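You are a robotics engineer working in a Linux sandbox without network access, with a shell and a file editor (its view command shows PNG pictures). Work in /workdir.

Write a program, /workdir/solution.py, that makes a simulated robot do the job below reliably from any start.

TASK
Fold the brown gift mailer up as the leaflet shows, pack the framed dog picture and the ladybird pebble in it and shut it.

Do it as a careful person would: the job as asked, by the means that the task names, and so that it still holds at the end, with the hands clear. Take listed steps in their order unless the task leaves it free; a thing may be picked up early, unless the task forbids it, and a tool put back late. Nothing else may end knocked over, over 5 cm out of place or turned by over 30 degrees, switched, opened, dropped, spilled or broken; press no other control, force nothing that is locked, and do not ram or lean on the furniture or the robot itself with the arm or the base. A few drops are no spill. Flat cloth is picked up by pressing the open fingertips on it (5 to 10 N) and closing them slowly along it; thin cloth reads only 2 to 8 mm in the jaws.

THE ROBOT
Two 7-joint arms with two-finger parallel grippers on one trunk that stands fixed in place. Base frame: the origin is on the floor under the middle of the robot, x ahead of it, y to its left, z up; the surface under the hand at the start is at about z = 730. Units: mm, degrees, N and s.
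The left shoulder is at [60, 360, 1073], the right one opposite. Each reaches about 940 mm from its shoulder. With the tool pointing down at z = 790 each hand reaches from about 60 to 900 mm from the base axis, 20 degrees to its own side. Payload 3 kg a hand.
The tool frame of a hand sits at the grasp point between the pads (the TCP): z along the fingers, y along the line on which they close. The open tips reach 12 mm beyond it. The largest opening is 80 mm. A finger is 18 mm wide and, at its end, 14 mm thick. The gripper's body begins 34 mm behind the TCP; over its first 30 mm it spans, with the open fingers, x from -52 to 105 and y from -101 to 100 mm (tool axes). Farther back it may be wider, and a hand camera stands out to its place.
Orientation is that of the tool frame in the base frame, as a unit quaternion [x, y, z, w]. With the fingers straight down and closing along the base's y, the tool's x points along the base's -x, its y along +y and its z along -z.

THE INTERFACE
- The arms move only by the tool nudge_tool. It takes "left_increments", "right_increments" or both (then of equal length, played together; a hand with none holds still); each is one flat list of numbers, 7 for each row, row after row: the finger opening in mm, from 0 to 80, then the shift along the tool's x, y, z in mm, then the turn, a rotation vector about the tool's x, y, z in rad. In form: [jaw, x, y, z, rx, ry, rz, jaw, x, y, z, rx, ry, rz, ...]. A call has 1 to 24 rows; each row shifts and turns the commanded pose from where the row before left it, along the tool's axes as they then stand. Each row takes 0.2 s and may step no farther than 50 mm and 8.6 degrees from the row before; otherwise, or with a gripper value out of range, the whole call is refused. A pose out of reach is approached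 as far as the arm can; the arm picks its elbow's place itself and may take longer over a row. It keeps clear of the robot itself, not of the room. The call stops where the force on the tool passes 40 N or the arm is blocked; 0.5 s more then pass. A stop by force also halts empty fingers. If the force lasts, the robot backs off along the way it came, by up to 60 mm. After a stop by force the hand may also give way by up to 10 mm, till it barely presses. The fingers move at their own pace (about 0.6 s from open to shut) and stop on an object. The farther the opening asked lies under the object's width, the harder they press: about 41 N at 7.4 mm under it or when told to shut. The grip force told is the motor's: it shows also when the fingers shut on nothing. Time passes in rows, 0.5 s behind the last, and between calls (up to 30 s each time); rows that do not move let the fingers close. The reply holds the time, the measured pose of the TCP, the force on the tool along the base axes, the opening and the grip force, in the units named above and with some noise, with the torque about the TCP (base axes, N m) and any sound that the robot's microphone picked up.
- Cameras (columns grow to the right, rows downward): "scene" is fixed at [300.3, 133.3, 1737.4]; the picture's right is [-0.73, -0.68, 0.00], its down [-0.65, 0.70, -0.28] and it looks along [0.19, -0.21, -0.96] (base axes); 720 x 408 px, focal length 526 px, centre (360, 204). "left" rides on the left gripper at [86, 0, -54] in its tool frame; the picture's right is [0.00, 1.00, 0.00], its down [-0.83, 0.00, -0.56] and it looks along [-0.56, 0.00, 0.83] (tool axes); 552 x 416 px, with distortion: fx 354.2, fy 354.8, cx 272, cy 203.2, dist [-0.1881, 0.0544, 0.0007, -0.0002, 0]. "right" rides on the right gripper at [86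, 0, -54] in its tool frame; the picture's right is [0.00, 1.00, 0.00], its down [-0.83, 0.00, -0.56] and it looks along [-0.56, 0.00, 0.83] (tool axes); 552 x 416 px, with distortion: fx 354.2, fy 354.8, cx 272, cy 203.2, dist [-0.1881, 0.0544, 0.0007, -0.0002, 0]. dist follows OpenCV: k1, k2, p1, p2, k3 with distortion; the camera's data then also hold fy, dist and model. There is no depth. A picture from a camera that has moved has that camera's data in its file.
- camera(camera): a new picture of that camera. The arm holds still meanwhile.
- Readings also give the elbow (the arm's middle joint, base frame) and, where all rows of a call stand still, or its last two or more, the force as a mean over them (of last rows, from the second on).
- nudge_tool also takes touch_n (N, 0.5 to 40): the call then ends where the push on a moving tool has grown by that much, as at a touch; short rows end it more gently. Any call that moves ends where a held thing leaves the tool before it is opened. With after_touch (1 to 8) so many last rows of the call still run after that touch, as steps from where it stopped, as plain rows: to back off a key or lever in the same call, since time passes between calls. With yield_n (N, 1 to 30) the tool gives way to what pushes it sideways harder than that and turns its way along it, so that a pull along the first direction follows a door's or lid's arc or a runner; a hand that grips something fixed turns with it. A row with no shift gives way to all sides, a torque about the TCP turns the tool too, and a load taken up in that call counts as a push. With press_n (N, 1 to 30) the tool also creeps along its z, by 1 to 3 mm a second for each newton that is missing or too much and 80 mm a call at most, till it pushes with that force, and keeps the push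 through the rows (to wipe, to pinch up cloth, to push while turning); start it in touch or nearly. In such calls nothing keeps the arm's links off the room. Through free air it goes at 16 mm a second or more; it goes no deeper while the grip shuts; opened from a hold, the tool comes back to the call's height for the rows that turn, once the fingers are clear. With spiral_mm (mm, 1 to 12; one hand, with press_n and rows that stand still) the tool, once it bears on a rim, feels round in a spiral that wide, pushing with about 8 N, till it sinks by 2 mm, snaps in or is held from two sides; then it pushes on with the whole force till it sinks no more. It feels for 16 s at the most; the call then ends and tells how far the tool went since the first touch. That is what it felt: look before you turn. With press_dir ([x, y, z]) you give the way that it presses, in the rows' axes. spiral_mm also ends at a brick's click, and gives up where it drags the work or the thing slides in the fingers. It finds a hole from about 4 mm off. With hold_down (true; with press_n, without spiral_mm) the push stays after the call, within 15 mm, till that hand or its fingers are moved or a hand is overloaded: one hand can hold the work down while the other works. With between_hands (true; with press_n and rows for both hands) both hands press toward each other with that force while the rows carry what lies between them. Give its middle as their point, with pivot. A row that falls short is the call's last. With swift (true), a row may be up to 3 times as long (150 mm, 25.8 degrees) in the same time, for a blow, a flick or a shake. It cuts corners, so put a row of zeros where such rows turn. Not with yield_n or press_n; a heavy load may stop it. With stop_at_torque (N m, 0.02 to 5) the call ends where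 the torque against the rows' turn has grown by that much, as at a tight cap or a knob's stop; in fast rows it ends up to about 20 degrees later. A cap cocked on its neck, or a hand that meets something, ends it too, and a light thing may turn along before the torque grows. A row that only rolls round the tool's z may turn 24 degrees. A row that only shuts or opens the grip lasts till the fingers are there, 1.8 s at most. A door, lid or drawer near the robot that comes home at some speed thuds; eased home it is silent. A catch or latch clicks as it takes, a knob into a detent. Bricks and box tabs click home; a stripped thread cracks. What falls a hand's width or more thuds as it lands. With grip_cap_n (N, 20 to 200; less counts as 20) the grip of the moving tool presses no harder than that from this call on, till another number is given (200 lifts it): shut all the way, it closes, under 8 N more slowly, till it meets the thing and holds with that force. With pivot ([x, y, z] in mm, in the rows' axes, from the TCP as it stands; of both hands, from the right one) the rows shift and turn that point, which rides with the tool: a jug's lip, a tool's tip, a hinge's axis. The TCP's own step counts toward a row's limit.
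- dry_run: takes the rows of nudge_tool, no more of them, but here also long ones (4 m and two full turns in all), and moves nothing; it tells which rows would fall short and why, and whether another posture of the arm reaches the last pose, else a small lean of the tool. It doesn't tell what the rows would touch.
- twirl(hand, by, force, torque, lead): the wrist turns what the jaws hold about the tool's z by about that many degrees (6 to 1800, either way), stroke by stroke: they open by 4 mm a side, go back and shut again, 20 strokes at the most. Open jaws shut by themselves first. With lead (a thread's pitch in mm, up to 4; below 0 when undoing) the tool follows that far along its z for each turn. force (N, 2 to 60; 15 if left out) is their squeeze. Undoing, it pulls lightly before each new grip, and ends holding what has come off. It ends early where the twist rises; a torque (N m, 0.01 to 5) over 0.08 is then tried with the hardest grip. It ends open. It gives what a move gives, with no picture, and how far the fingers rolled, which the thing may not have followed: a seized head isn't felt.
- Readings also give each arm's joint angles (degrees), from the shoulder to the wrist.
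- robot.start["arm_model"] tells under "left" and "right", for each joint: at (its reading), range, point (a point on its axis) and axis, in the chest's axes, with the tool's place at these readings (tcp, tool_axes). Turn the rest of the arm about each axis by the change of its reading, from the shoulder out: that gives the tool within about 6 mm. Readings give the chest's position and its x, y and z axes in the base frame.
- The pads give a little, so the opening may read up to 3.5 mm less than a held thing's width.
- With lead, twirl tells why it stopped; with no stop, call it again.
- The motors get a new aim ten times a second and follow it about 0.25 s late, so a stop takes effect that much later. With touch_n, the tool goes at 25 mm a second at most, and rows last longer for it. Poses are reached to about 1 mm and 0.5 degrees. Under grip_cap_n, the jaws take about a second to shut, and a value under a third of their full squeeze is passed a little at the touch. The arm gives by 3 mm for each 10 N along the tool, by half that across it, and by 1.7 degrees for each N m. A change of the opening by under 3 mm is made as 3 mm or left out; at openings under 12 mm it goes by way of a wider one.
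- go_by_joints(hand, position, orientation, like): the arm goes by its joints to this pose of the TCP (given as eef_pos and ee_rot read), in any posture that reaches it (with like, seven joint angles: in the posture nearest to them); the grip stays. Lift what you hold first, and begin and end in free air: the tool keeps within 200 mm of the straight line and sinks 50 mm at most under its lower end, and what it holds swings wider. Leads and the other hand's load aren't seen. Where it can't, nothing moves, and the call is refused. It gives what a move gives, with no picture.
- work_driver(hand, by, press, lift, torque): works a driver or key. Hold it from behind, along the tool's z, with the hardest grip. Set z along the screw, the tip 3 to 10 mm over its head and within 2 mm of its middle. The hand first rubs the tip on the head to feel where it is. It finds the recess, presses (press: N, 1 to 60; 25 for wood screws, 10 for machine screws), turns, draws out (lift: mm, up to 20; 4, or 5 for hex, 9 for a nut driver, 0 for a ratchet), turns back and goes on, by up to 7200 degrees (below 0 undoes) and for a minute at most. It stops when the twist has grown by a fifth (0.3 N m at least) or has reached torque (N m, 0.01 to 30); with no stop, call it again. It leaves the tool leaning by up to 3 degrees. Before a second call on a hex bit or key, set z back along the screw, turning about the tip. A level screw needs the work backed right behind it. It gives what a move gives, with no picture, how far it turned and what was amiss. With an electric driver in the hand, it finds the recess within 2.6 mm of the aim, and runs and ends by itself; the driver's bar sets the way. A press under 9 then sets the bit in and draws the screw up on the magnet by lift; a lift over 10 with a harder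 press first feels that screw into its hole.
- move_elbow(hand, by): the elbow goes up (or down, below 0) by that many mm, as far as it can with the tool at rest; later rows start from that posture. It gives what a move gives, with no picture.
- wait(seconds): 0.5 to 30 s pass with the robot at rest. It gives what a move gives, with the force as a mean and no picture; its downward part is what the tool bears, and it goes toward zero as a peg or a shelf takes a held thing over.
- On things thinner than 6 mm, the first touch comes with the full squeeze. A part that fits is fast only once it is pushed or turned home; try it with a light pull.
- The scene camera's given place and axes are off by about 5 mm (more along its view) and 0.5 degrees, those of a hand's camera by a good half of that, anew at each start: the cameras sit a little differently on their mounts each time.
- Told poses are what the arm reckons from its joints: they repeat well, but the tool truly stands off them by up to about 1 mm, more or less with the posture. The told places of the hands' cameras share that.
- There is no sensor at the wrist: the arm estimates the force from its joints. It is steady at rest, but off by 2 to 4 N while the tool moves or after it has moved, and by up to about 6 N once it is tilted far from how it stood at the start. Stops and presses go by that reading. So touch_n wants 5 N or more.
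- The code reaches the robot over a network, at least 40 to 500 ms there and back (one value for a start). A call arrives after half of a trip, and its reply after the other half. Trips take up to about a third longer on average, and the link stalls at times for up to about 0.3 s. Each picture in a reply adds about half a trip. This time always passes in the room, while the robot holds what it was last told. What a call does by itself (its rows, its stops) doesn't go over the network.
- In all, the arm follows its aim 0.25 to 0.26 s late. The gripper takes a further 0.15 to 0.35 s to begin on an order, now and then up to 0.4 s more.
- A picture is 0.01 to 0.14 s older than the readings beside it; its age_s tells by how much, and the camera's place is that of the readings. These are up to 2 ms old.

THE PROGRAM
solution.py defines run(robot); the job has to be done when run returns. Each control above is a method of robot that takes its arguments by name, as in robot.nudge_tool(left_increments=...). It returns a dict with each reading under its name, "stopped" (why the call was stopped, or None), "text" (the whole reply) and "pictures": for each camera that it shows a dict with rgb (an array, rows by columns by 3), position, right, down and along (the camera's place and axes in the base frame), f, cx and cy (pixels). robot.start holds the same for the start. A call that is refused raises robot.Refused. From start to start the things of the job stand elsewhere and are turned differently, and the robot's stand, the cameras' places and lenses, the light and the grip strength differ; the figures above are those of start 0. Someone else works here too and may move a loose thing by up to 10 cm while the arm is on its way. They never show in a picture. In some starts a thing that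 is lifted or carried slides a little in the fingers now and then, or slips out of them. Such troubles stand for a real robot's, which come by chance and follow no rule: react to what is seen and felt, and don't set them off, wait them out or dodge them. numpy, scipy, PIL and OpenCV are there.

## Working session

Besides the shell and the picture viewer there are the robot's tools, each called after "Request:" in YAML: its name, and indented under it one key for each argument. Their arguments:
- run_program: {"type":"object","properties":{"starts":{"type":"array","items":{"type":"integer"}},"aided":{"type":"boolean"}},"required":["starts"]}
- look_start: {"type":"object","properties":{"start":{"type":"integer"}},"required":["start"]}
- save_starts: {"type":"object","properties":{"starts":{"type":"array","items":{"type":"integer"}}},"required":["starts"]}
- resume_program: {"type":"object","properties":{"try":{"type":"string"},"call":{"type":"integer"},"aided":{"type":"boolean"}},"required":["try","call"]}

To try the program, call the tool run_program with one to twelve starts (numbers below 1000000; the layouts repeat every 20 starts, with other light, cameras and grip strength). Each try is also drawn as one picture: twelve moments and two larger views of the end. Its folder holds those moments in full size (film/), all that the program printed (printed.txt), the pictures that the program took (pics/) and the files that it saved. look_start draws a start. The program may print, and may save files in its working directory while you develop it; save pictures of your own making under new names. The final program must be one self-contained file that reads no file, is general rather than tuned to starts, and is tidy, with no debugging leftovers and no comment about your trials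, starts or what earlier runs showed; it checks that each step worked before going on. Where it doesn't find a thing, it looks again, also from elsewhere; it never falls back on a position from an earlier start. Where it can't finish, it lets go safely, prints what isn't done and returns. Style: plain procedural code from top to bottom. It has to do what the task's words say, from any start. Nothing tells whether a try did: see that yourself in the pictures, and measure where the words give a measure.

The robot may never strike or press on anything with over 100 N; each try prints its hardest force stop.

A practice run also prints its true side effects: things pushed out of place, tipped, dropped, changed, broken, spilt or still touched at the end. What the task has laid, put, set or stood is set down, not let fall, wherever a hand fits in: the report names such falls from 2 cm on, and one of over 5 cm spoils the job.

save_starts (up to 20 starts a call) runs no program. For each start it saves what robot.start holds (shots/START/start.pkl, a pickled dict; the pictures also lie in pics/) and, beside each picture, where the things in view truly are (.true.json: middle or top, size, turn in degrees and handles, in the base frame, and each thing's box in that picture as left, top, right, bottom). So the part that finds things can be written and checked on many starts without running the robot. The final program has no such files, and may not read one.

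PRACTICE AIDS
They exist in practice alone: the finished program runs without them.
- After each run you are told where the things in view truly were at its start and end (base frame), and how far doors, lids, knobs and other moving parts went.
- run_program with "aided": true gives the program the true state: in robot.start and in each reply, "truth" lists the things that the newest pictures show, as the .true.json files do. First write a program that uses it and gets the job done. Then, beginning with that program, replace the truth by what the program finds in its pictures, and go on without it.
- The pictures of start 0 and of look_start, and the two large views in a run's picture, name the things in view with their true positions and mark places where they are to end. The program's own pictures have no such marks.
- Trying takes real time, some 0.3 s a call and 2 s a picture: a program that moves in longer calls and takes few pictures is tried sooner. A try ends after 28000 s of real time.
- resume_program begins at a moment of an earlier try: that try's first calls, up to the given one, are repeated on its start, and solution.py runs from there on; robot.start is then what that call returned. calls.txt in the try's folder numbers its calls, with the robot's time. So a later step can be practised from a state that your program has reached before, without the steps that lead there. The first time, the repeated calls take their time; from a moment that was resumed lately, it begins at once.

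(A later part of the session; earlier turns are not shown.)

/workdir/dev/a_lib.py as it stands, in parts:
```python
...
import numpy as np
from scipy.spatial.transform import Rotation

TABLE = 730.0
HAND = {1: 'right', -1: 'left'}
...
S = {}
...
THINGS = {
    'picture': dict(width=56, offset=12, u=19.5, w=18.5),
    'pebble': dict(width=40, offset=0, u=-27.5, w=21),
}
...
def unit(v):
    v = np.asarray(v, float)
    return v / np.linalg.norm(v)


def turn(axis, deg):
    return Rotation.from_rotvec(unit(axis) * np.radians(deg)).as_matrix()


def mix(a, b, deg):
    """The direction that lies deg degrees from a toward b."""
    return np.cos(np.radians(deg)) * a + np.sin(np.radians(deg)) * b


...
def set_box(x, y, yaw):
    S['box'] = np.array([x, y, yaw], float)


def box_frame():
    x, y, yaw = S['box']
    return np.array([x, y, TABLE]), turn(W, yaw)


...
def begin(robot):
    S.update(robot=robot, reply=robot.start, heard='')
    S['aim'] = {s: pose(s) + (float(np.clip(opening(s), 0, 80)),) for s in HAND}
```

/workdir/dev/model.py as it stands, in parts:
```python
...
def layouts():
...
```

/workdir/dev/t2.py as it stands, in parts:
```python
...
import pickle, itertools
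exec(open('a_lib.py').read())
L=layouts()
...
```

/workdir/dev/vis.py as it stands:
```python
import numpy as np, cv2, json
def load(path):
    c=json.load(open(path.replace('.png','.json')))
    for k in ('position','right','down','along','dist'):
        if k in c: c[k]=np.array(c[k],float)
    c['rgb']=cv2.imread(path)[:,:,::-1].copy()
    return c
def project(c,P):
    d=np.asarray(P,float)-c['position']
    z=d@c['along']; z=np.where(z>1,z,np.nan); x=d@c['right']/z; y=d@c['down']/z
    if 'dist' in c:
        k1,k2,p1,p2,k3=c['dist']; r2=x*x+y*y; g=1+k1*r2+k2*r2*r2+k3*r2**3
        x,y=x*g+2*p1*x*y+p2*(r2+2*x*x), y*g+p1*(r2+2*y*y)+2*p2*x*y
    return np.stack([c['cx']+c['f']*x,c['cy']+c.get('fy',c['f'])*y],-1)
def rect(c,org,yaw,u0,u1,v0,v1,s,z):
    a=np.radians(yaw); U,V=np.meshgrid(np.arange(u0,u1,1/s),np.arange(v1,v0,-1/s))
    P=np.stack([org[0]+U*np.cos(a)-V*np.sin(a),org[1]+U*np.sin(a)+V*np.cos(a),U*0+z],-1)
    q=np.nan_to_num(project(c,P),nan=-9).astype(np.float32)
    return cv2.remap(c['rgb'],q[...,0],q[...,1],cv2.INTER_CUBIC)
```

Request:
run_program:
  starts: [12,17]
  aided: true

```text
start 12: the program ran to its end; ended at 17 s after 10 calls; force stops 1, the hardest at 40 N; side effects: gift box is still touched; picture: runs/048_start12/film.png
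truly, at the start (base frame, mm): brown gift mailer middle [448.0, -43.0, 731.0], turned 136.0 degrees; framed dog picture middle [543.0, -303.0, 738.0], turned -65.0 degrees; brown gift mailer inside top [445.0, -46.0, 733.0], turned 136.0 degrees; ladybird pebble middle [524.0, 272.0, 740.0], turned -81.0 degrees; brown gift mailer left back ear middle [467.0, -171.0, 731.0], turned to 0.0 degrees (shut 90.0, open 0.0); brown gift mailer left lid wing middle [405.0, -224.0, 731.0], turned to 0.0 degrees (shut 90.0, open 0.0); brown gift mailer right front ear middle [429.0, 85.0, 731.0], turned to -0.0 degrees (shut 90.0, open 0.0); brown gift mailer left wall top middle [554.0, -144.0, 731.0], turned to -0.0 degrees (shut 90.0, open 0.0); brown gift mailer left outer wall middle [530.0, -121.0, 731.0], turned to -0.0 degrees (shut 90.0, open 0.0); brown gift mailer left inner wall middle [577.0, -166.0, 731.0], turned to -0.0 degrees (shut 90.0, open 0.0); brown gift mailer back wall middle [392.0, -102.0, 731.0], turned to -0.0 degrees (shut 90.0, open 0.0); brown gift mailer front wall middle [504.0, 15.0, 731.0], turned to 0.0 degrees (shut 90.0, open 0.0); brown gift mailer lid middle [337.0, -159.0, 731.0], turned to -0.0 degrees (shut 90.0, open 0.0); brown gift mailer left front ear middle [577.0, -56.0, 731.0], turned to -0.0 degrees (shut 90.0, open 0.0); brown gift mailer right outer wall middle [366.0, 35.0, 731.0], turned to -0.0 degrees (shut 90.0, open 0.0); brown gift mailer right wall top middle [343.0, 57.0, 731.0], turned to -0.0 degrees (shut 90.0, open 0.0)
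truly, at the end (base frame, mm): brown gift mailer middle [441.0, -40.0, 731.0], turned 141.0 degrees; framed dog picture middle [543.0, -303.0, 738.0], turned -65.0 degrees; brown gift mailer inside top [439.0, -43.0, 733.0], turned 141.0 degrees; ladybird pebble middle [524.0, 272.0, 740.0], turned -81.0 degrees; brown gift mailer front wall middle [492.0, 23.0, 732.0], turned to 0.1 degrees (shut 90.0, open 0.0); brown gift mailer back wall middle [391.0, -104.0, 732.0], turned to 0.0 degrees (shut 90.0, open 0.0); brown gift mailer left outer wall middle [530.0, -111.0, 732.0], turned to 0.0 degrees (shut 90.0, open 0.0); brown gift mailer right outer wall middle [353.0, 30.0, 732.0], turned to 0.0 degrees (shut 90.0, open 0.0); brown gift mailer left front ear middle [571.0, -42.0, 732.0], turned to 0.0 degrees (shut 90.0, open 0.0); brown gift mailer left back ear middle [472.0, -166.0, 732.0], turned to 0.1 degrees (shut 90.0, open 0.0); brown gift mailer right front ear middle [411.0, 86.0, 732.0], turned to 0.0 degrees (shut 90.0, open 0.0); brown gift mailer right back ear middle [312.0, -39.0, 732.0], turned to 0.0 degrees (shut 90.0, open 0.0); brown gift mailer left wall top middle [556.0, -131.0, 732.0], turned to -0.0 degrees (shut 90.0, open 0.0); brown gift mailer right wall top middle [327.0, 51.0, 732.0], turned to -0.0 degrees (shut 90.0, open 0.0); brown gift mailer lid middle [342.0, -166.0, 732.0], turned to -0.0 degrees (shut 90.0, open 0.0); brown gift mailer left inner wall middle [581.0, -151.0, 732.0], turned to -0.0 degrees (shut 90.0, open 0.0)
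truly, parts that move: brown gift mailer left back ear turns from 90 (shut) to 0 (open) degrees: 0 at the start, 0 to 0.1 on the way, 0.1 at the end; brown gift mailer left lid wing turns from 90 (shut) to 0 (open) degrees: 0 at the start, 0 to 0 on the way, 0 at the end; brown gift mailer right front ear turns from 90 (shut) to 0 (open) degrees: -0 at the start, -0 to -0 on the way, 0 at the end; brown gift mailer left wall top turns from 90 (shut) to 0 (open) degrees: -0 at the start, -0 to -0 on the way, -0 at the end; brown gift mailer left outer wall turns from 90 (shut) to 0 (open) degrees: -0 at the start, -0 to -0 on the way, 0 at the end; brown gift mailer left inner wall turns from 90 (shut) to 0 (open) degrees: -0 at the start, -0 to -0 on the way, -0 at the end; brown gift mailer back wall turns from 90 (shut) to 0 (open) degrees: -0 at the start, -0 to -0 on the way, 0 at the end; brown gift mailer front wall turns from 90 (shut) to 0 (open) degrees: 0 at the start, 0 to 0.1 on the way, 0.1 at the end
  q [ 26 -14 -11 140  -3  54 -74] [ 22 -13  -8 140  -2  54 -74]
  side T ([448.0, -43.0, 731.0], 136.0, 0) 
  pressed r tip [ 0.2 19.8  4.1] lag [-0.3  0.1 -4.1] F [-1.1  1.3 12.6] open 79.7 0.0
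TROUBLE stopped in row 19 (right hand): the force on the tool passed its limit at 40 N (the readings are from after the stop); the commanded pose is now the measured one ['test:664', 'slide:652']
[]
   r tip [41.4 17.   4. ] lag [0. 0. 0.] F [1.1 0.5 2.5] open 80.0 0.1
[22.6, 32.1, 13.2, 132.9, -24.5, 17.2, 0.6]
   l tip [-249.8   70.4  290.1] lag [0. 0. 0.] F [ 2.5  1.7 -1.6] open 80.0 0.0
[25.5, -13.6, -11.2, 139.6, -3.0, 53.8, -73.6]
   T ([441.0, -40.0, 731.0], 141.0, 0)

start 17: the program ran to its end; ended at 12 s after 10 calls; force stops 1, the hardest at 40 N; side effects: gift box is still touched; gift box back is still touched; picture: runs/048_start17/film.png
truly, at the start (base frame, mm): brown gift mailer middle [491.0, 106.0, 731.0], turned -144.0 degrees; framed dog picture middle [530.0, -228.0, 738.0], turned -3.0 degrees; brown gift mailer inside top [493.0, 103.0, 733.0], turned -144.0 degrees; ladybird pebble middle [577.0, 328.0, 740.0], turned -101.0 degrees; teal painting smock middle [749.0, -317.0, 754.0], its own corners (two of the hem, then the upper outer ends) [[762.0, -221.0, 735.0], [837.0, -403.0, 733.0], [774.0, -360.0, 738.0], [694.0, -322.0, 733.0]], the middle of its top edge [815.0, -293.0, 731.0], 20% lying open; brown gift mailer tuck flap middle [629.0, -85.0, 731.0], turned to -0.0 degrees (shut 90.0, open 0.0); brown gift mailer left front ear middle [528.0, 231.0, 731.0], turned to -0.0 degrees (shut 90.0, open 0.0); brown gift mailer front wall middle [444.0, 172.0, 731.0], turned to 0.0 degrees (shut 90.0, open 0.0); brown gift mailer left outer wall middle [583.0, 172.0, 731.0], turned to -0.0 degrees (shut 90.0, open 0.0); brown gift mailer right lid wing middle [509.0, -79.0, 731.0], turned to 0.0 degrees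 (shut 90.0, open 0.0); brown gift mailer left wall top middle [609.0, 192.0, 731.0], turned to -0.0 degrees (shut 90.0, open 0.0); brown gift mailer lid middle [585.0, -24.0, 731.0], turned to -0.0 degrees (shut 90.0, open 0.0); mailer leaflet middle [846.0, 4.0, 863.0], turned -85.0 degrees; brown gift mailer left inner wall middle [635.0, 210.0, 731.0], turned to -0.0 degrees (shut 90.0, open 0.0); brown gift mailer right front ear middle [362.0, 111.0, 731.0], turned to -0.0 degrees (shut 90.0, open 0.0); brown gift mailer left back ear middle [621.0, 102.0, 731.0], turned to 0.0 degrees (shut 90.0, open 0.0)
truly, at the end (base frame, mm): brown gift mailer middle [490.0, 100.0, 731.0], turned -142.0 degrees; framed dog picture middle [530.0, -228.0, 738.0], turned -3.0 degrees; brown gift mailer inside top [492.0, 97.0, 733.0], turned -142.0 degrees; ladybird pebble middle [577.0, 328.0, 740.0], turned -101.0 degrees; brown gift mailer back wall middle [539.0, 36.0, 731.0], turned to 0.0 degrees (shut 90.0, open 0.0); brown gift mailer front wall middle [441.0, 164.0, 732.0], turned to 0.1 degrees (shut 90.0, open 0.0); brown gift mailer right outer wall middle [400.0, 31.0, 732.0], turned to 0.0 degrees (shut 90.0, open 0.0); brown gift mailer right back ear middle [457.0, -25.0, 732.0], turned to 0.0 degrees (shut 90.0, open 0.0); brown gift mailer left outer wall middle [579.0, 169.0, 732.0], turned to 0.1 degrees (shut 90.0, open 0.0); brown gift mailer left back ear middle [619.0, 100.0, 731.0], turned to 0.0 degrees (shut 90.0, open 0.0); brown gift mailer lid middle [587.0, -27.0, 732.0], turned to -0.0 degrees (shut 90.0, open 0.0); brown gift mailer right front ear middle [360.0, 101.0, 732.0], turned to 0.0 degrees (shut 90.0, open 0.0); brown gift mailer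 right wall top middle [374.0, 11.0, 732.0], turned to 0.0 degrees (shut 90.0, open 0.0); brown gift mailer left front ear middle [522.0, 226.0, 732.0], turned to 0.0 degrees (shut 90.0, open 0.0); brown gift mailer left wall top middle [605.0, 189.0, 732.0], turned to -0.0 degrees (shut 90.0, open 0.0); brown gift mailer right lid wing middle [513.0, -84.0, 732.0], turned to 0.0 degrees (shut 90.0, open 0.0)
truly, parts that move: brown gift mailer tuck flap turns from 90 (shut) to 0 (open) degrees: -0 at the start, -0 to -0 on the way, -0 at the end; brown gift mailer left front ear turns from 90 (shut) to 0 (open) degrees: -0 at the start, -0 to -0 on the way, 0 at the end; brown gift mailer front wall turns from 90 (shut) to 0 (open) degrees: 0 at the start, 0 to 0.1 on the way, 0.1 at the end; brown gift mailer left outer wall turns from 90 (shut) to 0 (open) degrees: -0 at the start, -0 to 0.1 on the way, 0.1 at the end; brown gift mailer right lid wing turns from 90 (shut) to 0 (open) degrees: 0 at the start, 0 to 0 on the way, 0 at the end; brown gift mailer left wall top turns from 90 (shut) to 0 (open) degrees: -0 at the start, -0 to -0 on the way, -0 at the end; brown gift mailer lid turns from 90 (shut) to 0 (open) degrees: -0 at the start, -0 to -0 on the way, -0 at the end; brown gift mailer left inner wall turns from 90 (shut) to 0 (open) degrees: -0 at the start, -0 to -0 on the way, -0 at the end
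  q [ 19 -14  -5 140  -2  54 -75] [ 23 -14  -8 140  -2  54 -74]
  side T ([491.0, 106.0, 731.0], -144.0, 0) 
  pressed l tip [-0.  20.6  3.2] lag [ 0.  -0.5 -3.2] F [ 0.9 -3.5  8.3] open 79.9 0.2
TROUBLE stopped in row 5 (left hand): the force on the tool passed its limit at 40 N (the readings are from after the stop); the commanded pose is now the measured one ['test:664', 'slide:652']
[]
   r tip [249.8  69.5 290.5] lag [0. 0. 0.] F [0.5 3.7 2.5] open 79.9 0.0
[22.6, -13.6, -8.3, 139.6, -2.4, 54.1, -73.8]
   l tip [-80.4  69.3   3.4] lag [0. 0. 0.] F [ 1.4 -0.4  1.1] open 79.9 0.1
[31.2, 32.7, 1.0, 130.1, -1.9, 17.3, -47.3]
   T ([490.0, 100.0, 732.0], -142.0, 0)
```

```bash
cd /workdir; ls runs/048_start12 runs/048_start12/pics; python3 - <<'E'
import cv2,glob,numpy as np
r=[]
for s in (12,17):
    f=sorted(glob.glob(f'/workdir/runs/048_start{s}/pics/*.png')); f=[x for x in f if 'scene' not in x and '/000' not in x][:4]
    r.append(np.hstack([cv2.resize(cv2.imread(x),None,fx=.7,fy=.7,interpolation=cv2.INTER_AREA) for x in f]))
cv2.imwrite('/workdir/tmp/a.png',np.vstack(r))
E
```

```text
runs/048_start12:
calls.txt
film
film.png
log.pkl
pics
printed.txt
solution.py

runs/048_start12/pics:
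000_left.json
000_left.png
000_right.json
000_right.png
000_scene.json
000_scene.png
002_left.json
002_left.png
003_right.json
003_right.png
006_left.json
006_left.png
007_right.json
007_right.png
012_scene.json
012_scene.png
```

View /workdir/tmp/a.png

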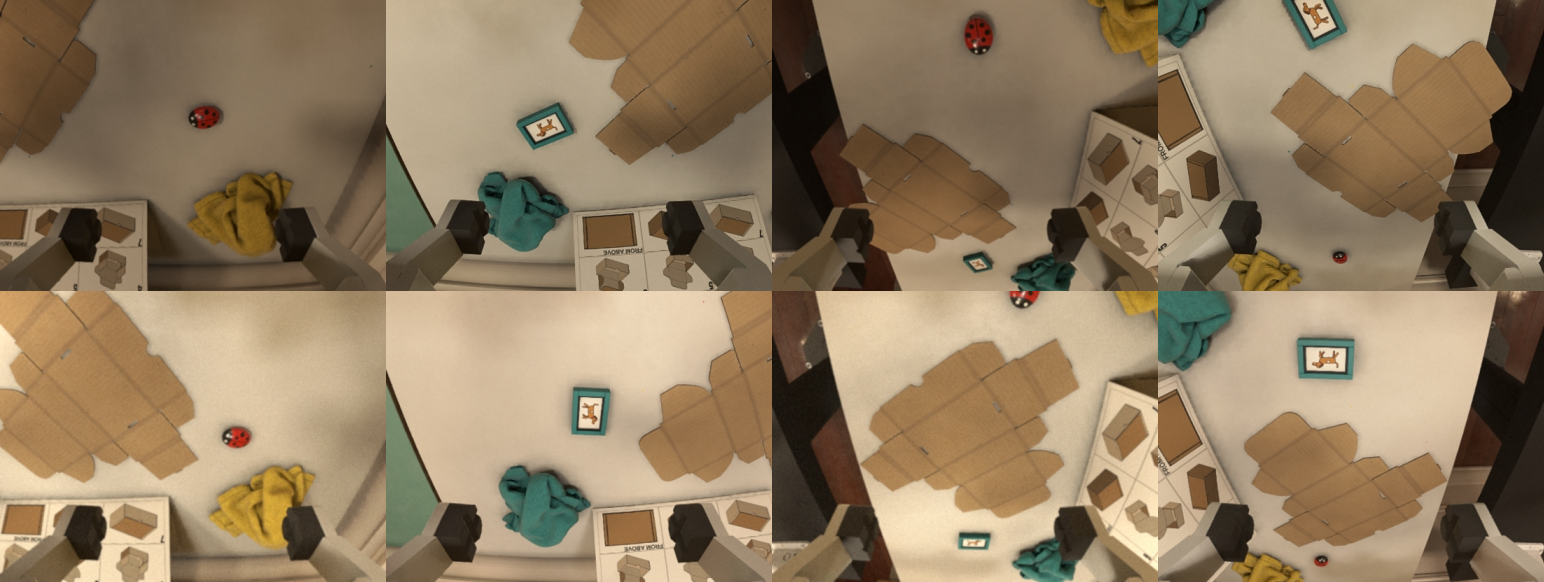

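```bash
cd /workdir/dev; python3 - <<'E'
from model import *
from vis import *
L=layouts(); ims=[]
for s in range(20):
  for cam in ('left','right'):
    c=load(f'/workdir/shots/{s}/pics/000_{cam}.png'); m=L[s]['brown gift mailer']
    rgb=cv2.GaussianBlur(c['rgb'].astype(np.float32),(0,0),0.8)+4; lg=np.log(rgb)
    a=lg[...,0]-lg[...,1]; b=lg[...,1]-lg[...,2]
    a0,b0=np.median(a[:200]),np.median(b[:200])
    if s in (0,2,5,9,12,15,16,18): ims.append(np.clip(np.stack([(a-a0)*400+90,(b-b0)*400+90,(a+b-a0-b0)*0+90],-1),0,255).astype(np.uint8)[:290:2,::2]); ims.append(c['rgb'][:290:2,::2])
cv2.imwrite('/workdir/tmp/a.png',np.vstack([np.hstack(ims[i:i+4]) for i in range(0,32,4)])[:,:,::-1])
E
```

```text
(no output)
```

View /workdir/tmp/a.png

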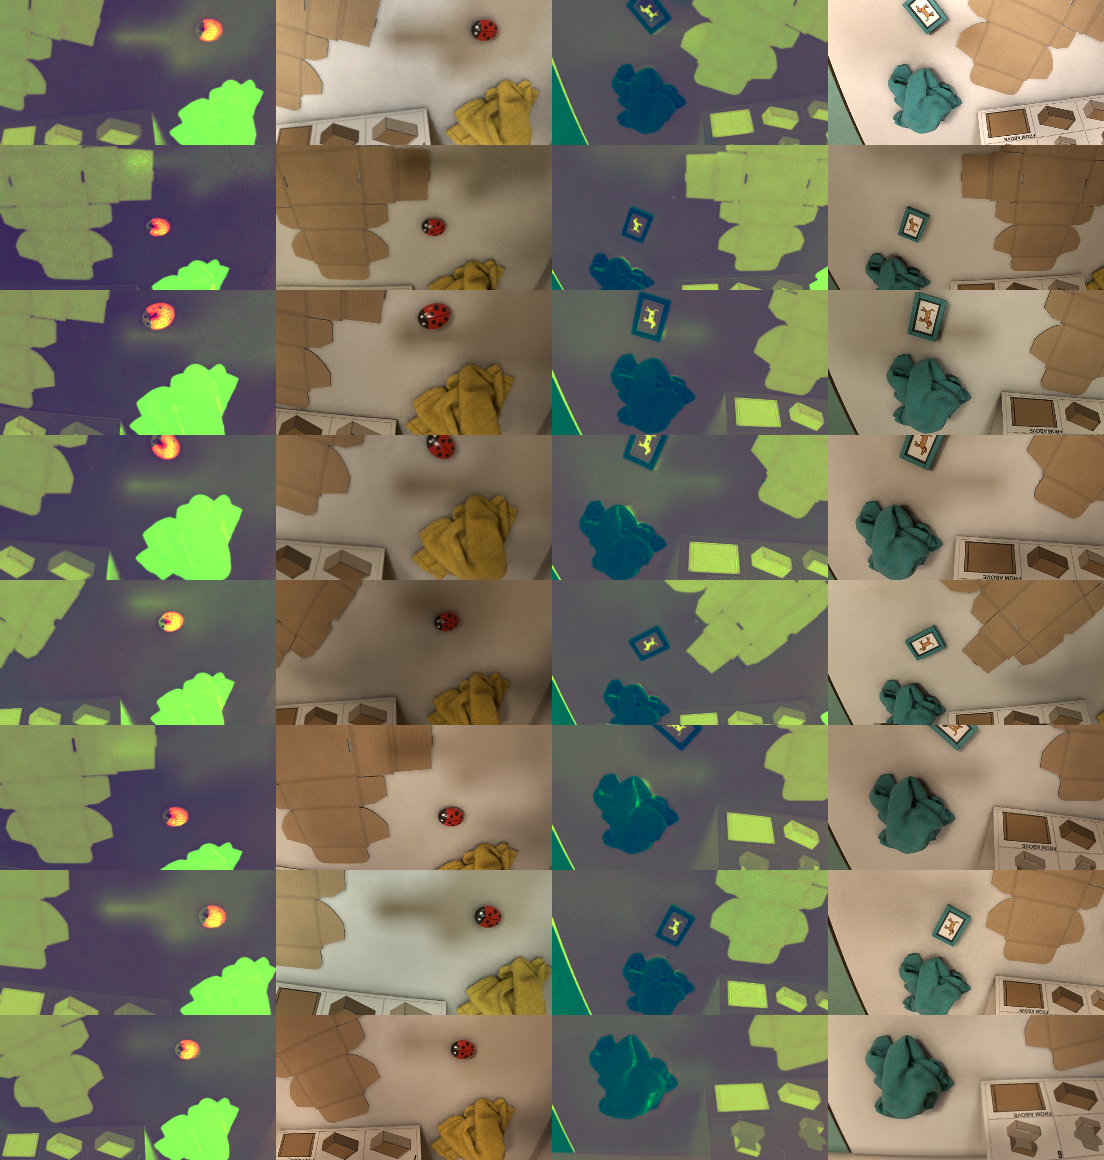

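```bash
cd /workdir/dev; python3 - <<'E'
s=open('a_lib.py').read()
s=s.replace("from scipy.spatial.transform import Rotation","from scipy.optimize import least_squares, minimize\nfrom scipy.spatial.transform import Rotation")
s=s.replace('''def box_frame():
    x, y, yaw = S['box']
''','''def box_frame(box=None):
    x, y, yaw = S['box'] if box is None else box
''')
s=s.replace('''def turn(axis, deg):
    return Rotation.from_rotvec(unit(axis) * np.radians(deg)).as_matrix()
''','''def turn(axis, deg):
    return cv2.Rodrigues(unit(axis) * np.radians(deg))[0]


def wrap(deg, period=360):
    return (deg + period / 2) % period - period / 2
''')
s=s.replace('''    S.update(robot=robot, reply=robot.start, heard='')
''','''    S.update(robot=robot, reply=robot.start, heard='', folds=dict.fromkeys(PANELS, 0.0), things={},
             mount={name: np.zeros(6) for name in HAND.values()})
    set_box(470, 0, -90)
''')
open('a_lib.py','w').write(s)
E
cat > b_see.py <<'E'


# ---------------------------------------------------------------- the mailer's shape
# Box frame: origin under the middle of the base, u to the right, v toward the lid, w up.

def both_sides(half):
    return half + [(-u, v) for u, v in half[::-1]]


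def blank():
    """Each panel's parent, a point of its crease, the crease's axis and its outline in the flat blank."""
    panels = {
        'base': (None, (0, 0), U, both_sides([(83, -51.5), (83, 51.5)])),
        'front': ('base', (0, -51.5), -U, both_sides([(81, -110.5), (81, -51.5)])),
        'back': ('base', (0, 51.5), U, both_sides([(81, 51.5), (81, 110.5)])),
        'lid': ('back', (0, 110.5), U, both_sides([(72, 110.5), (72, 210)])),
        'tuck': ('lid', (0, 210), U, both_sides([(67, 210), (67, 243), (62, 256), (49, 261)])),
    }
    for s, side in HAND.items():
        for name, parent, crease, outline in (
                ('front ear', 'front', 80, [(80, -54), (128, -54), (128, -92), (103, -107), (80, -108)]),
                ('back ear', 'back', 80, [(80, 54), (128, 54), (128, 92), (103, 107), (80, 108)]),
                ('outer', 'base', 83, [(83, -52.5), (142, -52.5), (142, 52.5), (83, 52.5)]),
                ('top', side + ' outer', 142, [(142, -50), (148.6, -50), (148.6, 50), (142, 50)]),
                ('inner', side + ' top', 148.6, [(148.6, -49), (206.5, -46), (206.5, 46), (148.6, 49)]),
                ('wing', 'lid', 72, [(72, 112), (100, 125), (115, 140), (122, 155), (122, 186), (72, 203)])):
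            panels[side + ' ' + name] = (parent, (s * crease, 0), -s * V, [(s * u, v) for u, v in outline])
    return panels


PANELS = blank()


def panel_frames(box, folds):
    """For each panel the shift and turn that take it from the flat blank to its place in the room."""
    frames = {None: box_frame(box)}
    for name, (parent, crease, axis, _) in PANELS.items():
        origin, frame = frames[parent]
        R, crease = turn(axis, folds[name]), np.array([*crease, 1.5])
        frames[name] = origin + frame @ (crease - R @ crease), frame @ R
    return frames


def faces(name):
    return [np.array([(u, v, w) for u, v in PANELS[name][3]]) for w in (0.0, 3.0)]


def slabs(box, folds):
    """The corners of each panel in the room."""
    frames = panel_frames(box, folds)
    return [frames[name][0] + np.vstack(faces(name)) @ frames[name][1].T for name in PANELS]


# ---------------------------------------------------------------- pictures

def view_of(name, picture):
    """A picture without distortion, as tints relative to the table's."""
    K = np.array([[picture['f'], 0, picture['cx']], [0, picture['fy'], picture['cy']], [0, 0, 1]])
    lens = np.array([[picture['f'], 0, 330], [0, picture['f'], 240], [0, 0, 1]])
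    grid = cv2.initUndistortRectifyMap(K, np.array(picture['dist'], float), None, lens, (660, 480), cv2.CV_32FC1)
    rgb = cv2.GaussianBlur(np.asarray(picture['rgb'], np.float32), (0, 0), 0.7)
    r, g, b = cv2.split(np.log(cv2.remap(rgb, *grid, cv2.INTER_LINEAR, borderValue=(np.nan,) * 3) + 4))
    light = (r + g + b) / 3
    table = light > np.nanpercentile(light, 60)
    table &= r - b < np.percentile((r - b)[table], 60)
    red, yellow, light = (channel - np.median(channel[table]) for channel in (r - g, g - b, light))
    card = np.clip((red + yellow - 0.24) / 0.1, -1, 1)
    card[(red > 0.6) | (yellow > 0.7) | (red < 0.02) | (light < -2)] = -1
    return dict(name=name, lens=lens, red=red, yellow=yellow, light=light, card=np.nan_to_num(card),
                position=np.array(picture['position'], float),
                axes=np.column_stack([picture[key] for key in ('right', 'down', 'along')]))


def photo(s):
    return view_of(HAND[s], S['robot'].camera(camera=HAND[s])['pictures'][HAND[s]])


def camera(view, mount=None):
    """Place and axes of a view's camera, corrected for how it sits on its mount."""
    mount = S['mount'][view['name']] if mount is None else mount
    return view['position'] + view['axes'] @ mount[:3], view['axes'] @ cv2.Rodrigues(np.radians(mount[3:]))[0]


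def project(view, points, mount=None):
    position, frame = camera(view, mount)
    rays = (points - position) @ frame @ view['lens'].T
    return rays[..., :2] / np.maximum(rays[..., 2:], 20)


def at_height(position, rays, w):
    """Where rays from a position meet the level plane that lies w over the table."""
    return position + rays * (TABLE + w - position[2]) / np.minimum(rays[..., 2:], -1e-3)


def unproject(view, pixels, w):
    position, frame = camera(view)
    return at_height(position, np.c_[pixels, np.ones(len(pixels))] @ np.linalg.inv(view['lens']).T @ frame.T, w)


def sample(image, pixels, outside=np.nan):
    pixels = pixels.astype(np.float32)
    return cv2.remap(image, pixels[..., 0], pixels[..., 1], cv2.INTER_LINEAR, borderValue=outside)


def hull(points):
    return cv2.convexHull(np.asarray(points, np.float32))[:, 0]


def fill(outlines, shape):
    mask = np.zeros(shape, np.uint8)
    for outline in outlines:
        cv2.fillConvexPoly(mask, np.round(hull(outline) * 16).astype(np.int32), 1, shift=4)
    return mask


def table_grid(cell):
    y, x = np.mgrid[-600:600:cell, 100:950:cell].astype(float)
    return np.dstack([x, y, np.full_like(x, TABLE)])


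# ---------------------------------------------------------------- finding the mailer

def search_mailer(views):
    """Set the mailer's rough place from its best match anywhere on the table."""
    cell, half = 4, 90
    grid = table_grid(cell)
    maps = [sample(view['card'], project(view, grid), 0) for view in views]
    best = -np.inf
    x, y, _ = S['box']
    for yaw in range(-180, 180, 4):
        corners = slabs((x, y, yaw), S['folds'])
        match = 0
        for view, seen in zip(views, maps):
            eye = camera(view)[0]
            shadows = [(at_height(eye, points - eye, 0)[:, :2] - (x, y)) / cell + half for points in corners]
            match = match + cv2.filter2D(seen, -1, fill(shadows, (2 * half + 1,) * 2), borderType=cv2.BORDER_CONSTANT)
        if match.max() > best:
            best = match.max()
            set_box(*grid.reshape(-1, 3)[match.argmax(), :2], yaw)


def scan_fold(views, name, angles):
    """Set a crease to the angle that best explains the card that is seen; where the views don't tell, it keeps its angle."""
    def match(angle):
        corners = slabs(S['box'], {**S['folds'], name: angle})
        seen = sum((fill([project(view, points) for points in corners], view['card'].shape) * view['card']).sum() for view in views)
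        return seen - 1.5 * abs(angle - S['folds'][name])

    S['folds'][name] = float(max([S['folds'][name], *angles], key=match))


def silhouette(view):
    """Points along the mailer's outline in a view: their panels, places in the blank, pixels and outward normals."""
    frames = panel_frames(S['box'], S['folds'])
    outlines = [hull(project(view, points)) for points in slabs(S['box'], S['folds'])]
    found = []
    for index, name in enumerate(PANELS):
        origin, frame = frames[name]
        for face in faces(name):
            for a, b in zip(face, np.roll(face, -1, axis=0)):
                steps = int(np.linalg.norm(b - a) / 6)
                places = np.linspace(a, b, steps + 1)[1:-1] if steps else np.empty((0, 3))
                first, last = project(view, origin + np.array([a, b]) @ frame.T)
                normal = unit([last[1] - first[1], first[0] - last[0]])
                normal *= np.sign(normal @ (first - outlines[index].mean(axis=0)))
                found += [(index, *place, *pixel, *normal) for place, pixel in zip(places, project(view, origin + places @ frame.T))]
    found = np.array(found)
    for outline in outlines:
        sides = np.roll(outline, -1, axis=0) - outline
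        for step in (0.1, 5):
            offset = (found[:, 4:6] + step * found[:, 6:])[:, None] - outline
            found = found[(sides[:, 0] * offset[..., 1] < sides[:, 1] * offset[..., 0]).any(axis=1)]
    return found[:, 0].astype(int), found[:, 1:4], found[:, 4:6], found[:, 6:]


def find_edges(view, reach):
    """The card's edges near the outline, as (view, panels, places, pixels, normals), and the share of it that they lie on."""
    panels, places, pixels, normals = silhouette(view)
    offsets = np.arange(-reach - 3, reach + 3.1, 0.5)
    lines = pixels[:, None] + offsets[:, None] * normals[:, None]
    along = normals[:, None, ::-1] * (1, -1)
    warmth = np.mean([sample(view['red'] + view['yellow'], lines + k * along) for k in (-1.5, 0, 1.5)], axis=0)
    windows = np.lib.stride_tricks.sliding_window_view(warmth, 13, axis=1)
    inside, outside = windows[..., :4].mean(axis=2), windows[..., -4:].mean(axis=2)
    drop = np.nan_to_num(windows[..., 3:6].mean(axis=2) - windows[..., 7:10].mean(axis=2))
    drop *= (inside > 0.24) & (inside < 0.95) & (inside - outside > 0.17) & (outside > -0.25)
    weights = drop ** 2 * (np.abs(np.arange(drop.shape[1]) - drop.argmax(axis=1)[:, None]) <= 3)
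    shift = weights @ offsets[6:-6] / (weights.sum(axis=1) + 1e-9)
    good = drop.max(axis=1) > 0.1
    share = np.sum(good & (np.abs(shift) < 1.5)) / max(np.isfinite(warmth).all(axis=1).sum(), 40)
    return (view, panels[good], places[good], (pixels + shift[:, None] * normals)[good], normals[good]), share


def fit_mailer(views, calibrate=False):
    """Refine the mailer's place and creases, and on request the cameras' mounts; returns the share of its outline that is seen."""
    folds = S['folds']
    free = [name for name, (parent, *_) in PANELS.items() if parent and max(folds[name], folds[parent]) > 8]
    start = np.r_[S['box'], 0, [folds[name] for name in free], np.zeros(12 * calibrate)]
    spread = np.r_[50, 50, 20, 0.5, [3] * len(free), [2.5, 2.5, 3, 0.25, 0.25, 0.25] * 2 * calibrate]

    def adopt(values):
        set_box(*values[:3])
        folds.update(zip(free, values[4:]))
        if calibrate:
            S['mount'] = dict(zip(HAND.values(), values[-12:].reshape(2, 6)))

    def misfit(values, edges):
        adopt(values)
        frames = panel_frames(S['box'], folds)
        origins, turns = (np.array([frames[name][k] for name in PANELS]) for k in (0, 1))
        gaps = [((project(view, origins[panels] + np.einsum('nij,nj->ni', turns[panels], places)) - pixels) * normals).sum(axis=1)
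                for view, panels, places, pixels, normals in edges]
        gaps = np.concatenate(gaps) - values[3]
        return np.r_[np.sign(gaps) * np.sqrt(np.log1p((gaps / softness) ** 2)), (values - start) / spread]

    values = start
    for reach, softness in ((12, 3), (8, 2), (4, 1), (3, 0.7)):
        adopt(values)
        values = least_squares(misfit, values, x_scale=spread, max_nfev=15, args=([find_edges(view, reach)[0] for view in views],)).x
    adopt(values)
    return np.mean([find_edges(view, 3)[1] for view in views])


def table_edge(views):
    """The x of the table's near edge: where the dark of the floor gives way to its light top."""
    grid = table_grid(4)[100:200, :110]
    light = np.concatenate([sample(view['light'], project(view, grid)) for view in views])
    rise = np.nan_to_num(light[:, 3:] - light[:, :-3]).clip(-1, 1).mean(axis=0)
    return grid[0, rise.argmax(), 0] + 6


# ---------------------------------------------------------------- finding the things

def thing_pixels(view, name):
    """The outlines of the patches that have a thing's colours."""
    if name == 'picture':
        mask = view['red'] < -0.25
    else:
        red = (view['red'] > 0.65).astype(np.uint8)
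        mask = (red > 0) | ((view['light'] < -1) & (view['yellow'] < 0.3) & (cv2.dilate(red, np.ones((31, 31))) > 0))
    mask = cv2.morphologyEx(mask.astype(np.uint8), cv2.MORPH_CLOSE, np.ones((3, 3)))
    patches = cv2.findContours(mask, cv2.RETR_EXTERNAL, cv2.CHAIN_APPROX_SIMPLE)[0]
    return [hull(patch[:, 0]) for patch in patches if cv2.contourArea(patch) > 120]


def solid(name):
    """Points that span a thing, its long axis along x."""
    if name == 'picture':
        return np.array([(x, y, w) for x in (-39, 39) for y in (-28, 28) for w in (0, 16)], float)
    return np.array([mix(mix(U, V, around), W, up) * (26, 20, 9.5) + 9.5 * W for around in range(0, 360, 20) for up in (-40, 0, 30, 60)])


def find_thing(views, name, floor=0):
    """The place (x, y, yaw) of a thing that lies at this height over the table, or None."""
    points = solid(name) + floor * W

    def mismatch(place, view, patch):
        origin, frame = box_frame(place)
        shape = hull(project(view, origin + points @ frame.T))
        common = cv2.intersectConvexConvex(shape, patch)[0]
        return 1 - common / (cv2.contourArea(shape) + cv2.contourArea(patch) - common)

    best, least = None, 0.22
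    for view in views:
        for patch in thing_pixels(view, name):
            (x, y), size, _ = cv2.minAreaRect(unproject(view, patch, floor + 9)[:, :2].astype(np.float32))
            if not 0.5 < np.prod(size) / np.prod(np.ptp(points, axis=0)[:2]) < 2:
                continue
            start = min(([x, y, yaw] for yaw in range(0, 180, 10)), key=lambda place: mismatch(place, view, patch))
            fit = minimize(mismatch, start, (view, patch), 'Nelder-Mead',
                           options=dict(initial_simplex=start + 3 * np.eye(4, 3), xatol=0.2, fatol=1e-3))
            if fit.fun < least:
                best, least = fit.x, fit.fun
    return best
E
cat > vt.py <<'E'
"""Offline vision helpers: exec the library and load logged pictures."""
import sys,glob,pickle,json,time,numpy as np,cv2
import vis
from model import layouts
exec(open('/workdir/dev/a_lib.py').read()+open('/workdir/dev/b_see.py').read())
np.set_printoptions(precision=1, suppress=True, linewidth=170)
def reset():
    S.update(folds=dict.fromkeys(PANELS,0.0),things={},mount={n:np.zeros(6) for n in HAND.values()}); set_box(470,0,-90)
def lv(path):
    c=vis.load(path); v=view_of('left' if 'left' in path.split('/')[-1] else 'right',c); v['pic']=c; return v
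def shown(v):
    p=v['pic']; K=np.array([[p['f'],0,p['cx']],[0,p['fy'],p['cy']],[0,0,1]])
    g=cv2.initUndistortRectifyMap(K,p['dist'],None,v['lens'],(660,480),cv2.CV_32FC1)
    return np.ascontiguousarray(cv2.remap(p['rgb'],*g,cv2.INTER_LINEAR)[:,:,::-1])
def draw(v,k=1):
    im=cv2.resize(shown(v),None,fx=k,fy=k,interpolation=cv2.INTER_CUBIC)
    for q in silhouette(v)[2]: cv2.circle(im,tuple(np.round(((q+.5)*k-.5)*16).astype(int)),16,(255,0,0),-1,cv2.LINE_AA,4)
    for q in find_edges(v,3)[0][3]: cv2.circle(im,tuple(np.round(((q+.5)*k-.5)*16).astype(int)),12,(0,255,0),-1,cv2.LINE_AA,4)
    return im
CEN={'':(0,0),'front wall':(0,-81),'back wall':(0,81),'lid':(0,161),'tuck flap':(0,236)}
def flat_truth(things):
    """sub-mm pose of the flat blank from the rounded part centres"""
    T={t['name'][18:]:t for t in things if t['name'].startswith('brown') and 'centre' in t}
    if '' not in T: return None
    ref=dict(CEN)
    for s,n in HAND.items():
        for k,(u,v) in {'outer wall':(113,0),'wall top':(146,0),'inner wall':(177.6,0),'front ear':(102.4,-79.7),'back ear':(102.4,79.7),'lid wing':(93.3,160.2)}.items(): ref[n+' '+k]=(s*u,v)
    ks=[k for k in ref if k in T and abs(T[k]['centre'][2]-731)<1.5]
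    A=np.array([ref[k] for k in ks],float); B=np.array([T[k]['centre'][:2] for k in ks],float)
    f=lambda b:(b[:2]+A@turn(W,b[2])[:2,:2].T-B).ravel()
    r=least_squares(f,[*T['']['centre'][:2],T['']['yaw']]); return r.x,np.abs(r.fun).max()
E
cat > t1.py <<'E'
from vt import *
ims=[]
for s in (12,17):
    reset(); d=f'/workdir/runs/048_start{s}/'
    views=[lv(d+'pics/'+n+'.png') for n in ('002_left','003_right','006_left','007_right')]
    log=pickle.load(open(d+'log.pkl','rb')); tr=flat_truth([t for l in log[:4] for t in l['truth']])
    t=time.time(); search_mailer(views); print(S['box'],time.time()-t)
    for v in views:
        b=S['box'].copy(); q=fit_mailer([v]); print('  single',S['box']-tr[0],q); S['box']=b
    t=time.time(); q=fit_mailer(views,True); print('joint',S['box']-tr[0],tr[1],q,S['mount'],time.time()-t)
    for v in views:
        b=S['box'].copy(); q=fit_mailer([v]); print('  single',S['box']-tr[0],q); S['box']=b
    print('edge',table_edge(views))
    for n in THINGS: print(n,[find_thing([v],n) for v in views])
    ims.append(np.hstack([draw(v) for v in views[2:]]))
cv2.imwrite('/workdir/tmp/a.png',np.vstack(ims))
E
python3 t1.py
```

```text
[444. -44. 136.] 1.8847389221191406
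  single [0.8 1.3 0.1] 0.4098360655737705
  single [-4.2 -2.3  0.2] 0.7872340425531915
  single [-1.1  0.7  0.2] 0.631578947368421
  single [-0.8 -5.9  0.1] 0.5
joint [-0.5 -0.9  0.2] 0.8002900525673908 0.8175142389936945 {'right': array([ 0.4,  2.7, -2.9, -0.2, -0.1, -0.1]), 'left': array([ 0.4,  1.8, -5.5,  0.2,  0.1,  0. ])} 0.8543691635131836
  single [-0.2 -0.4  0.1] 0.9508196721311475
  single [-0.5 -1.   0.2] 0.9148936170212766
  single [-0.7 -0.8  0.2] 0.7052631578947368
  single [-0.4 -0.9  0.1] 0.6884422110552764
edge 290.0
picture [None, array([ 545.8, -304.4,  115.6]), array([ 544.3, -309.8,  109.3]), None]
pebble [array([522.8, 271.5, 106.4]), None, array([521.8, 272.2,  99.8]), array([523.8, 267.2,  94.3])]
[ 492.  108. -144.] 1.8177194595336914
  single [ 2.   2.3 -0.4] 0.8904109589041096
  single [ 0.   2.3 -0.3] 0.7171717171717171
  single [ 1.  -2.5 -0.4] 0.9292929292929293
  single [1.3 1.2 0. ] 0.828125
joint [ 0.1 -0.4 -0. ] 0.7071052743639541 0.9619958143074582 {'right': array([ 1.6,  1.4,  5.7,  0.2, -0.1, -0. ]), 'left': array([-2.1,  0.5, -2.7,  0.3,  0.1, -0.3])} 0.8741974830627441
  single [ 0.3 -0.2 -0. ] 0.9452054794520548
  single [ 0.4 -0.4 -0.1] 1.0104166666666667
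  single [ 0.  -0.2 -0.1] 0.9292929292929293
  single [-0.1 -0.5 -0. ] 0.9635416666666666
edge 294.0
picture [None, array([ 531.7, -227.6,   -2.1]), array([ 529.7, -234.1,    0.5]), array([ 529.5, -225.8,   -2.1])]
pebble [array([577.8, 329.7,  60.8]), None, None, array([575.2, 326.1,  83.2])]
```

View /workdir/tmp/a.png

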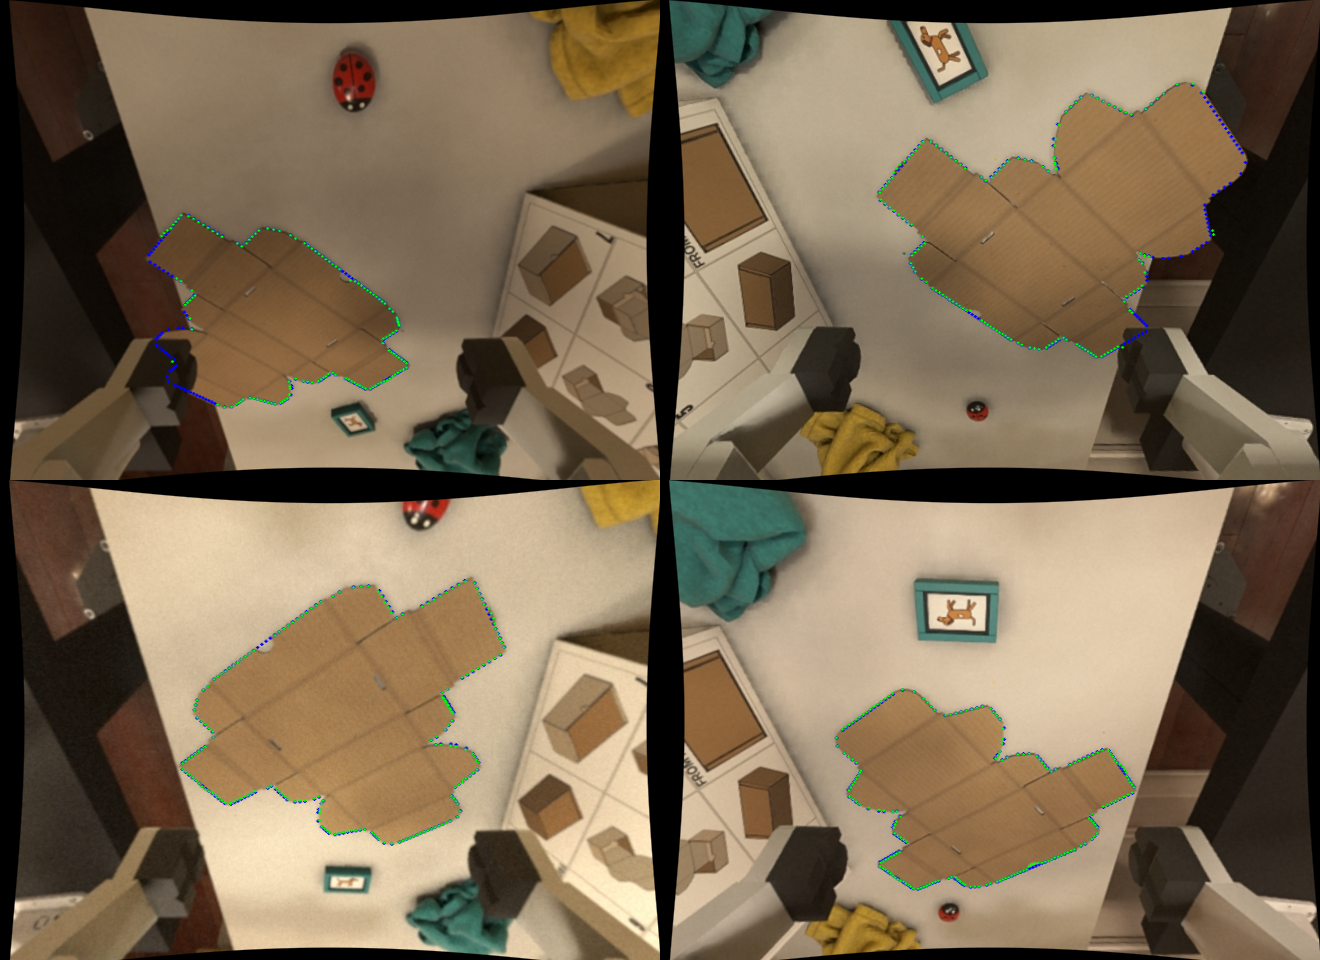

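```bash
cd /workdir/runs; for r in 017 028 031; do echo == $r; sed -n '/^def test/,$p' ${r}_start13/solution.py; done; grep -l "def drag\|def carry" */solution.py | tail -2; cat 028_start13/printed.txt | cut -c1-200 | head -30
```

```text
== 017
== 028
def test(robot):
    set_box(410,0,-90)
    s=-1
    if opening(-1)>50: go({s:[pinch(s,44,up=80,u=40),pinch(s,0,u=40)]})
    pinch.__defaults__=(0,45,0,0,0,40)
    fold_back(1)
== 031
def test(robot):
    set_box(408,0,-90)
    go({1:[tip((230,30,230),-W,-V,0)]})
    go({-1:[shifted(-1,(0,0,90),25)]}); rest(-1)
    fold_ears(1)
  lifted T ([403.0, 1.0, 953.0], -90.0, 17) front=49
  tuck r tip [ 42.  205.  148.7] lag [-0.4  0.3 -0.8] F [-1.4  0.8  2.1] open 2.8 30.1
  rests T ([406.0, -2.0, 750.0], -89.0, 21) back=2 front=75
   r tip [ 42.  204.6 106.2] lag [-0.4  0.8 -0.9] F [-0.9 -0.7  1.3] open 2.6 30.5
  held T ([410.0, -1.0, 731.0], -90.0, 0) back=30 front=75 lid=10 tuckflap=-4
  q [ 55  30 -13 143 -15   1  59] [  2  49  12  96  62  78 -84]
   r tip [ 42.3 191.2 105. ] lag [-0.7  1.  -1. ] F [-0.2 -1.8  1.1] open 2.8 29.7
  75 T ([410.0, -1.0, 732.0], -90.0, 0) back=71 front=75 lid=8 tuckflap=-3
   r tip [ 43.1  94.9 170. ] lag [-1.5  1.7 -0.3] F [ 0.2 -1.1 -4.4] open 2.8 30.5
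  40 T ([408.0, 0.0, 733.0], -90.0, 0) back=38 front=75 Louter=-2 lid=2
   T ([408.0, 0.0, 732.0], -90.0, 0) back=122 front=75 lid=7
   r tip [ 43.9 -65.7 139.6] lag [-2.3  1.1 -0.3] F [ 0.9 -0.2 -0.6] open 29.8 0.3
  over r tip [ 43.6 -89.5 119.1] lag [-2.   0.8 -0. ] F [ 0.7 -0.3 -0.3] open 29.8 0.1
   T ([408.0, 0.0, 732.0], -90.0, 0) back=133 front=75 lid=7
  over r tip [  43.1 -109.2   95.1] lag [-1.5  0.4 -0. ] F [-0.7 -1.  -0.5] open 30.4 2.0
   T ([408.0, 0.0, 732.0], -90.0, 0) back=137 front=75 Lbackear=-2 lid=16
  q [-21  34  29 152 -44  -6 -43] [  11   10   27  162  134   52 -194]
   T ([408.0, 0.0, 732.0], -90.0, 0) back=138 front=75 Lbackear=-5 lid=15
   T ([408.0, 0.0, 732.0], -90.0, 0) back=80 front=75 lid=5
```

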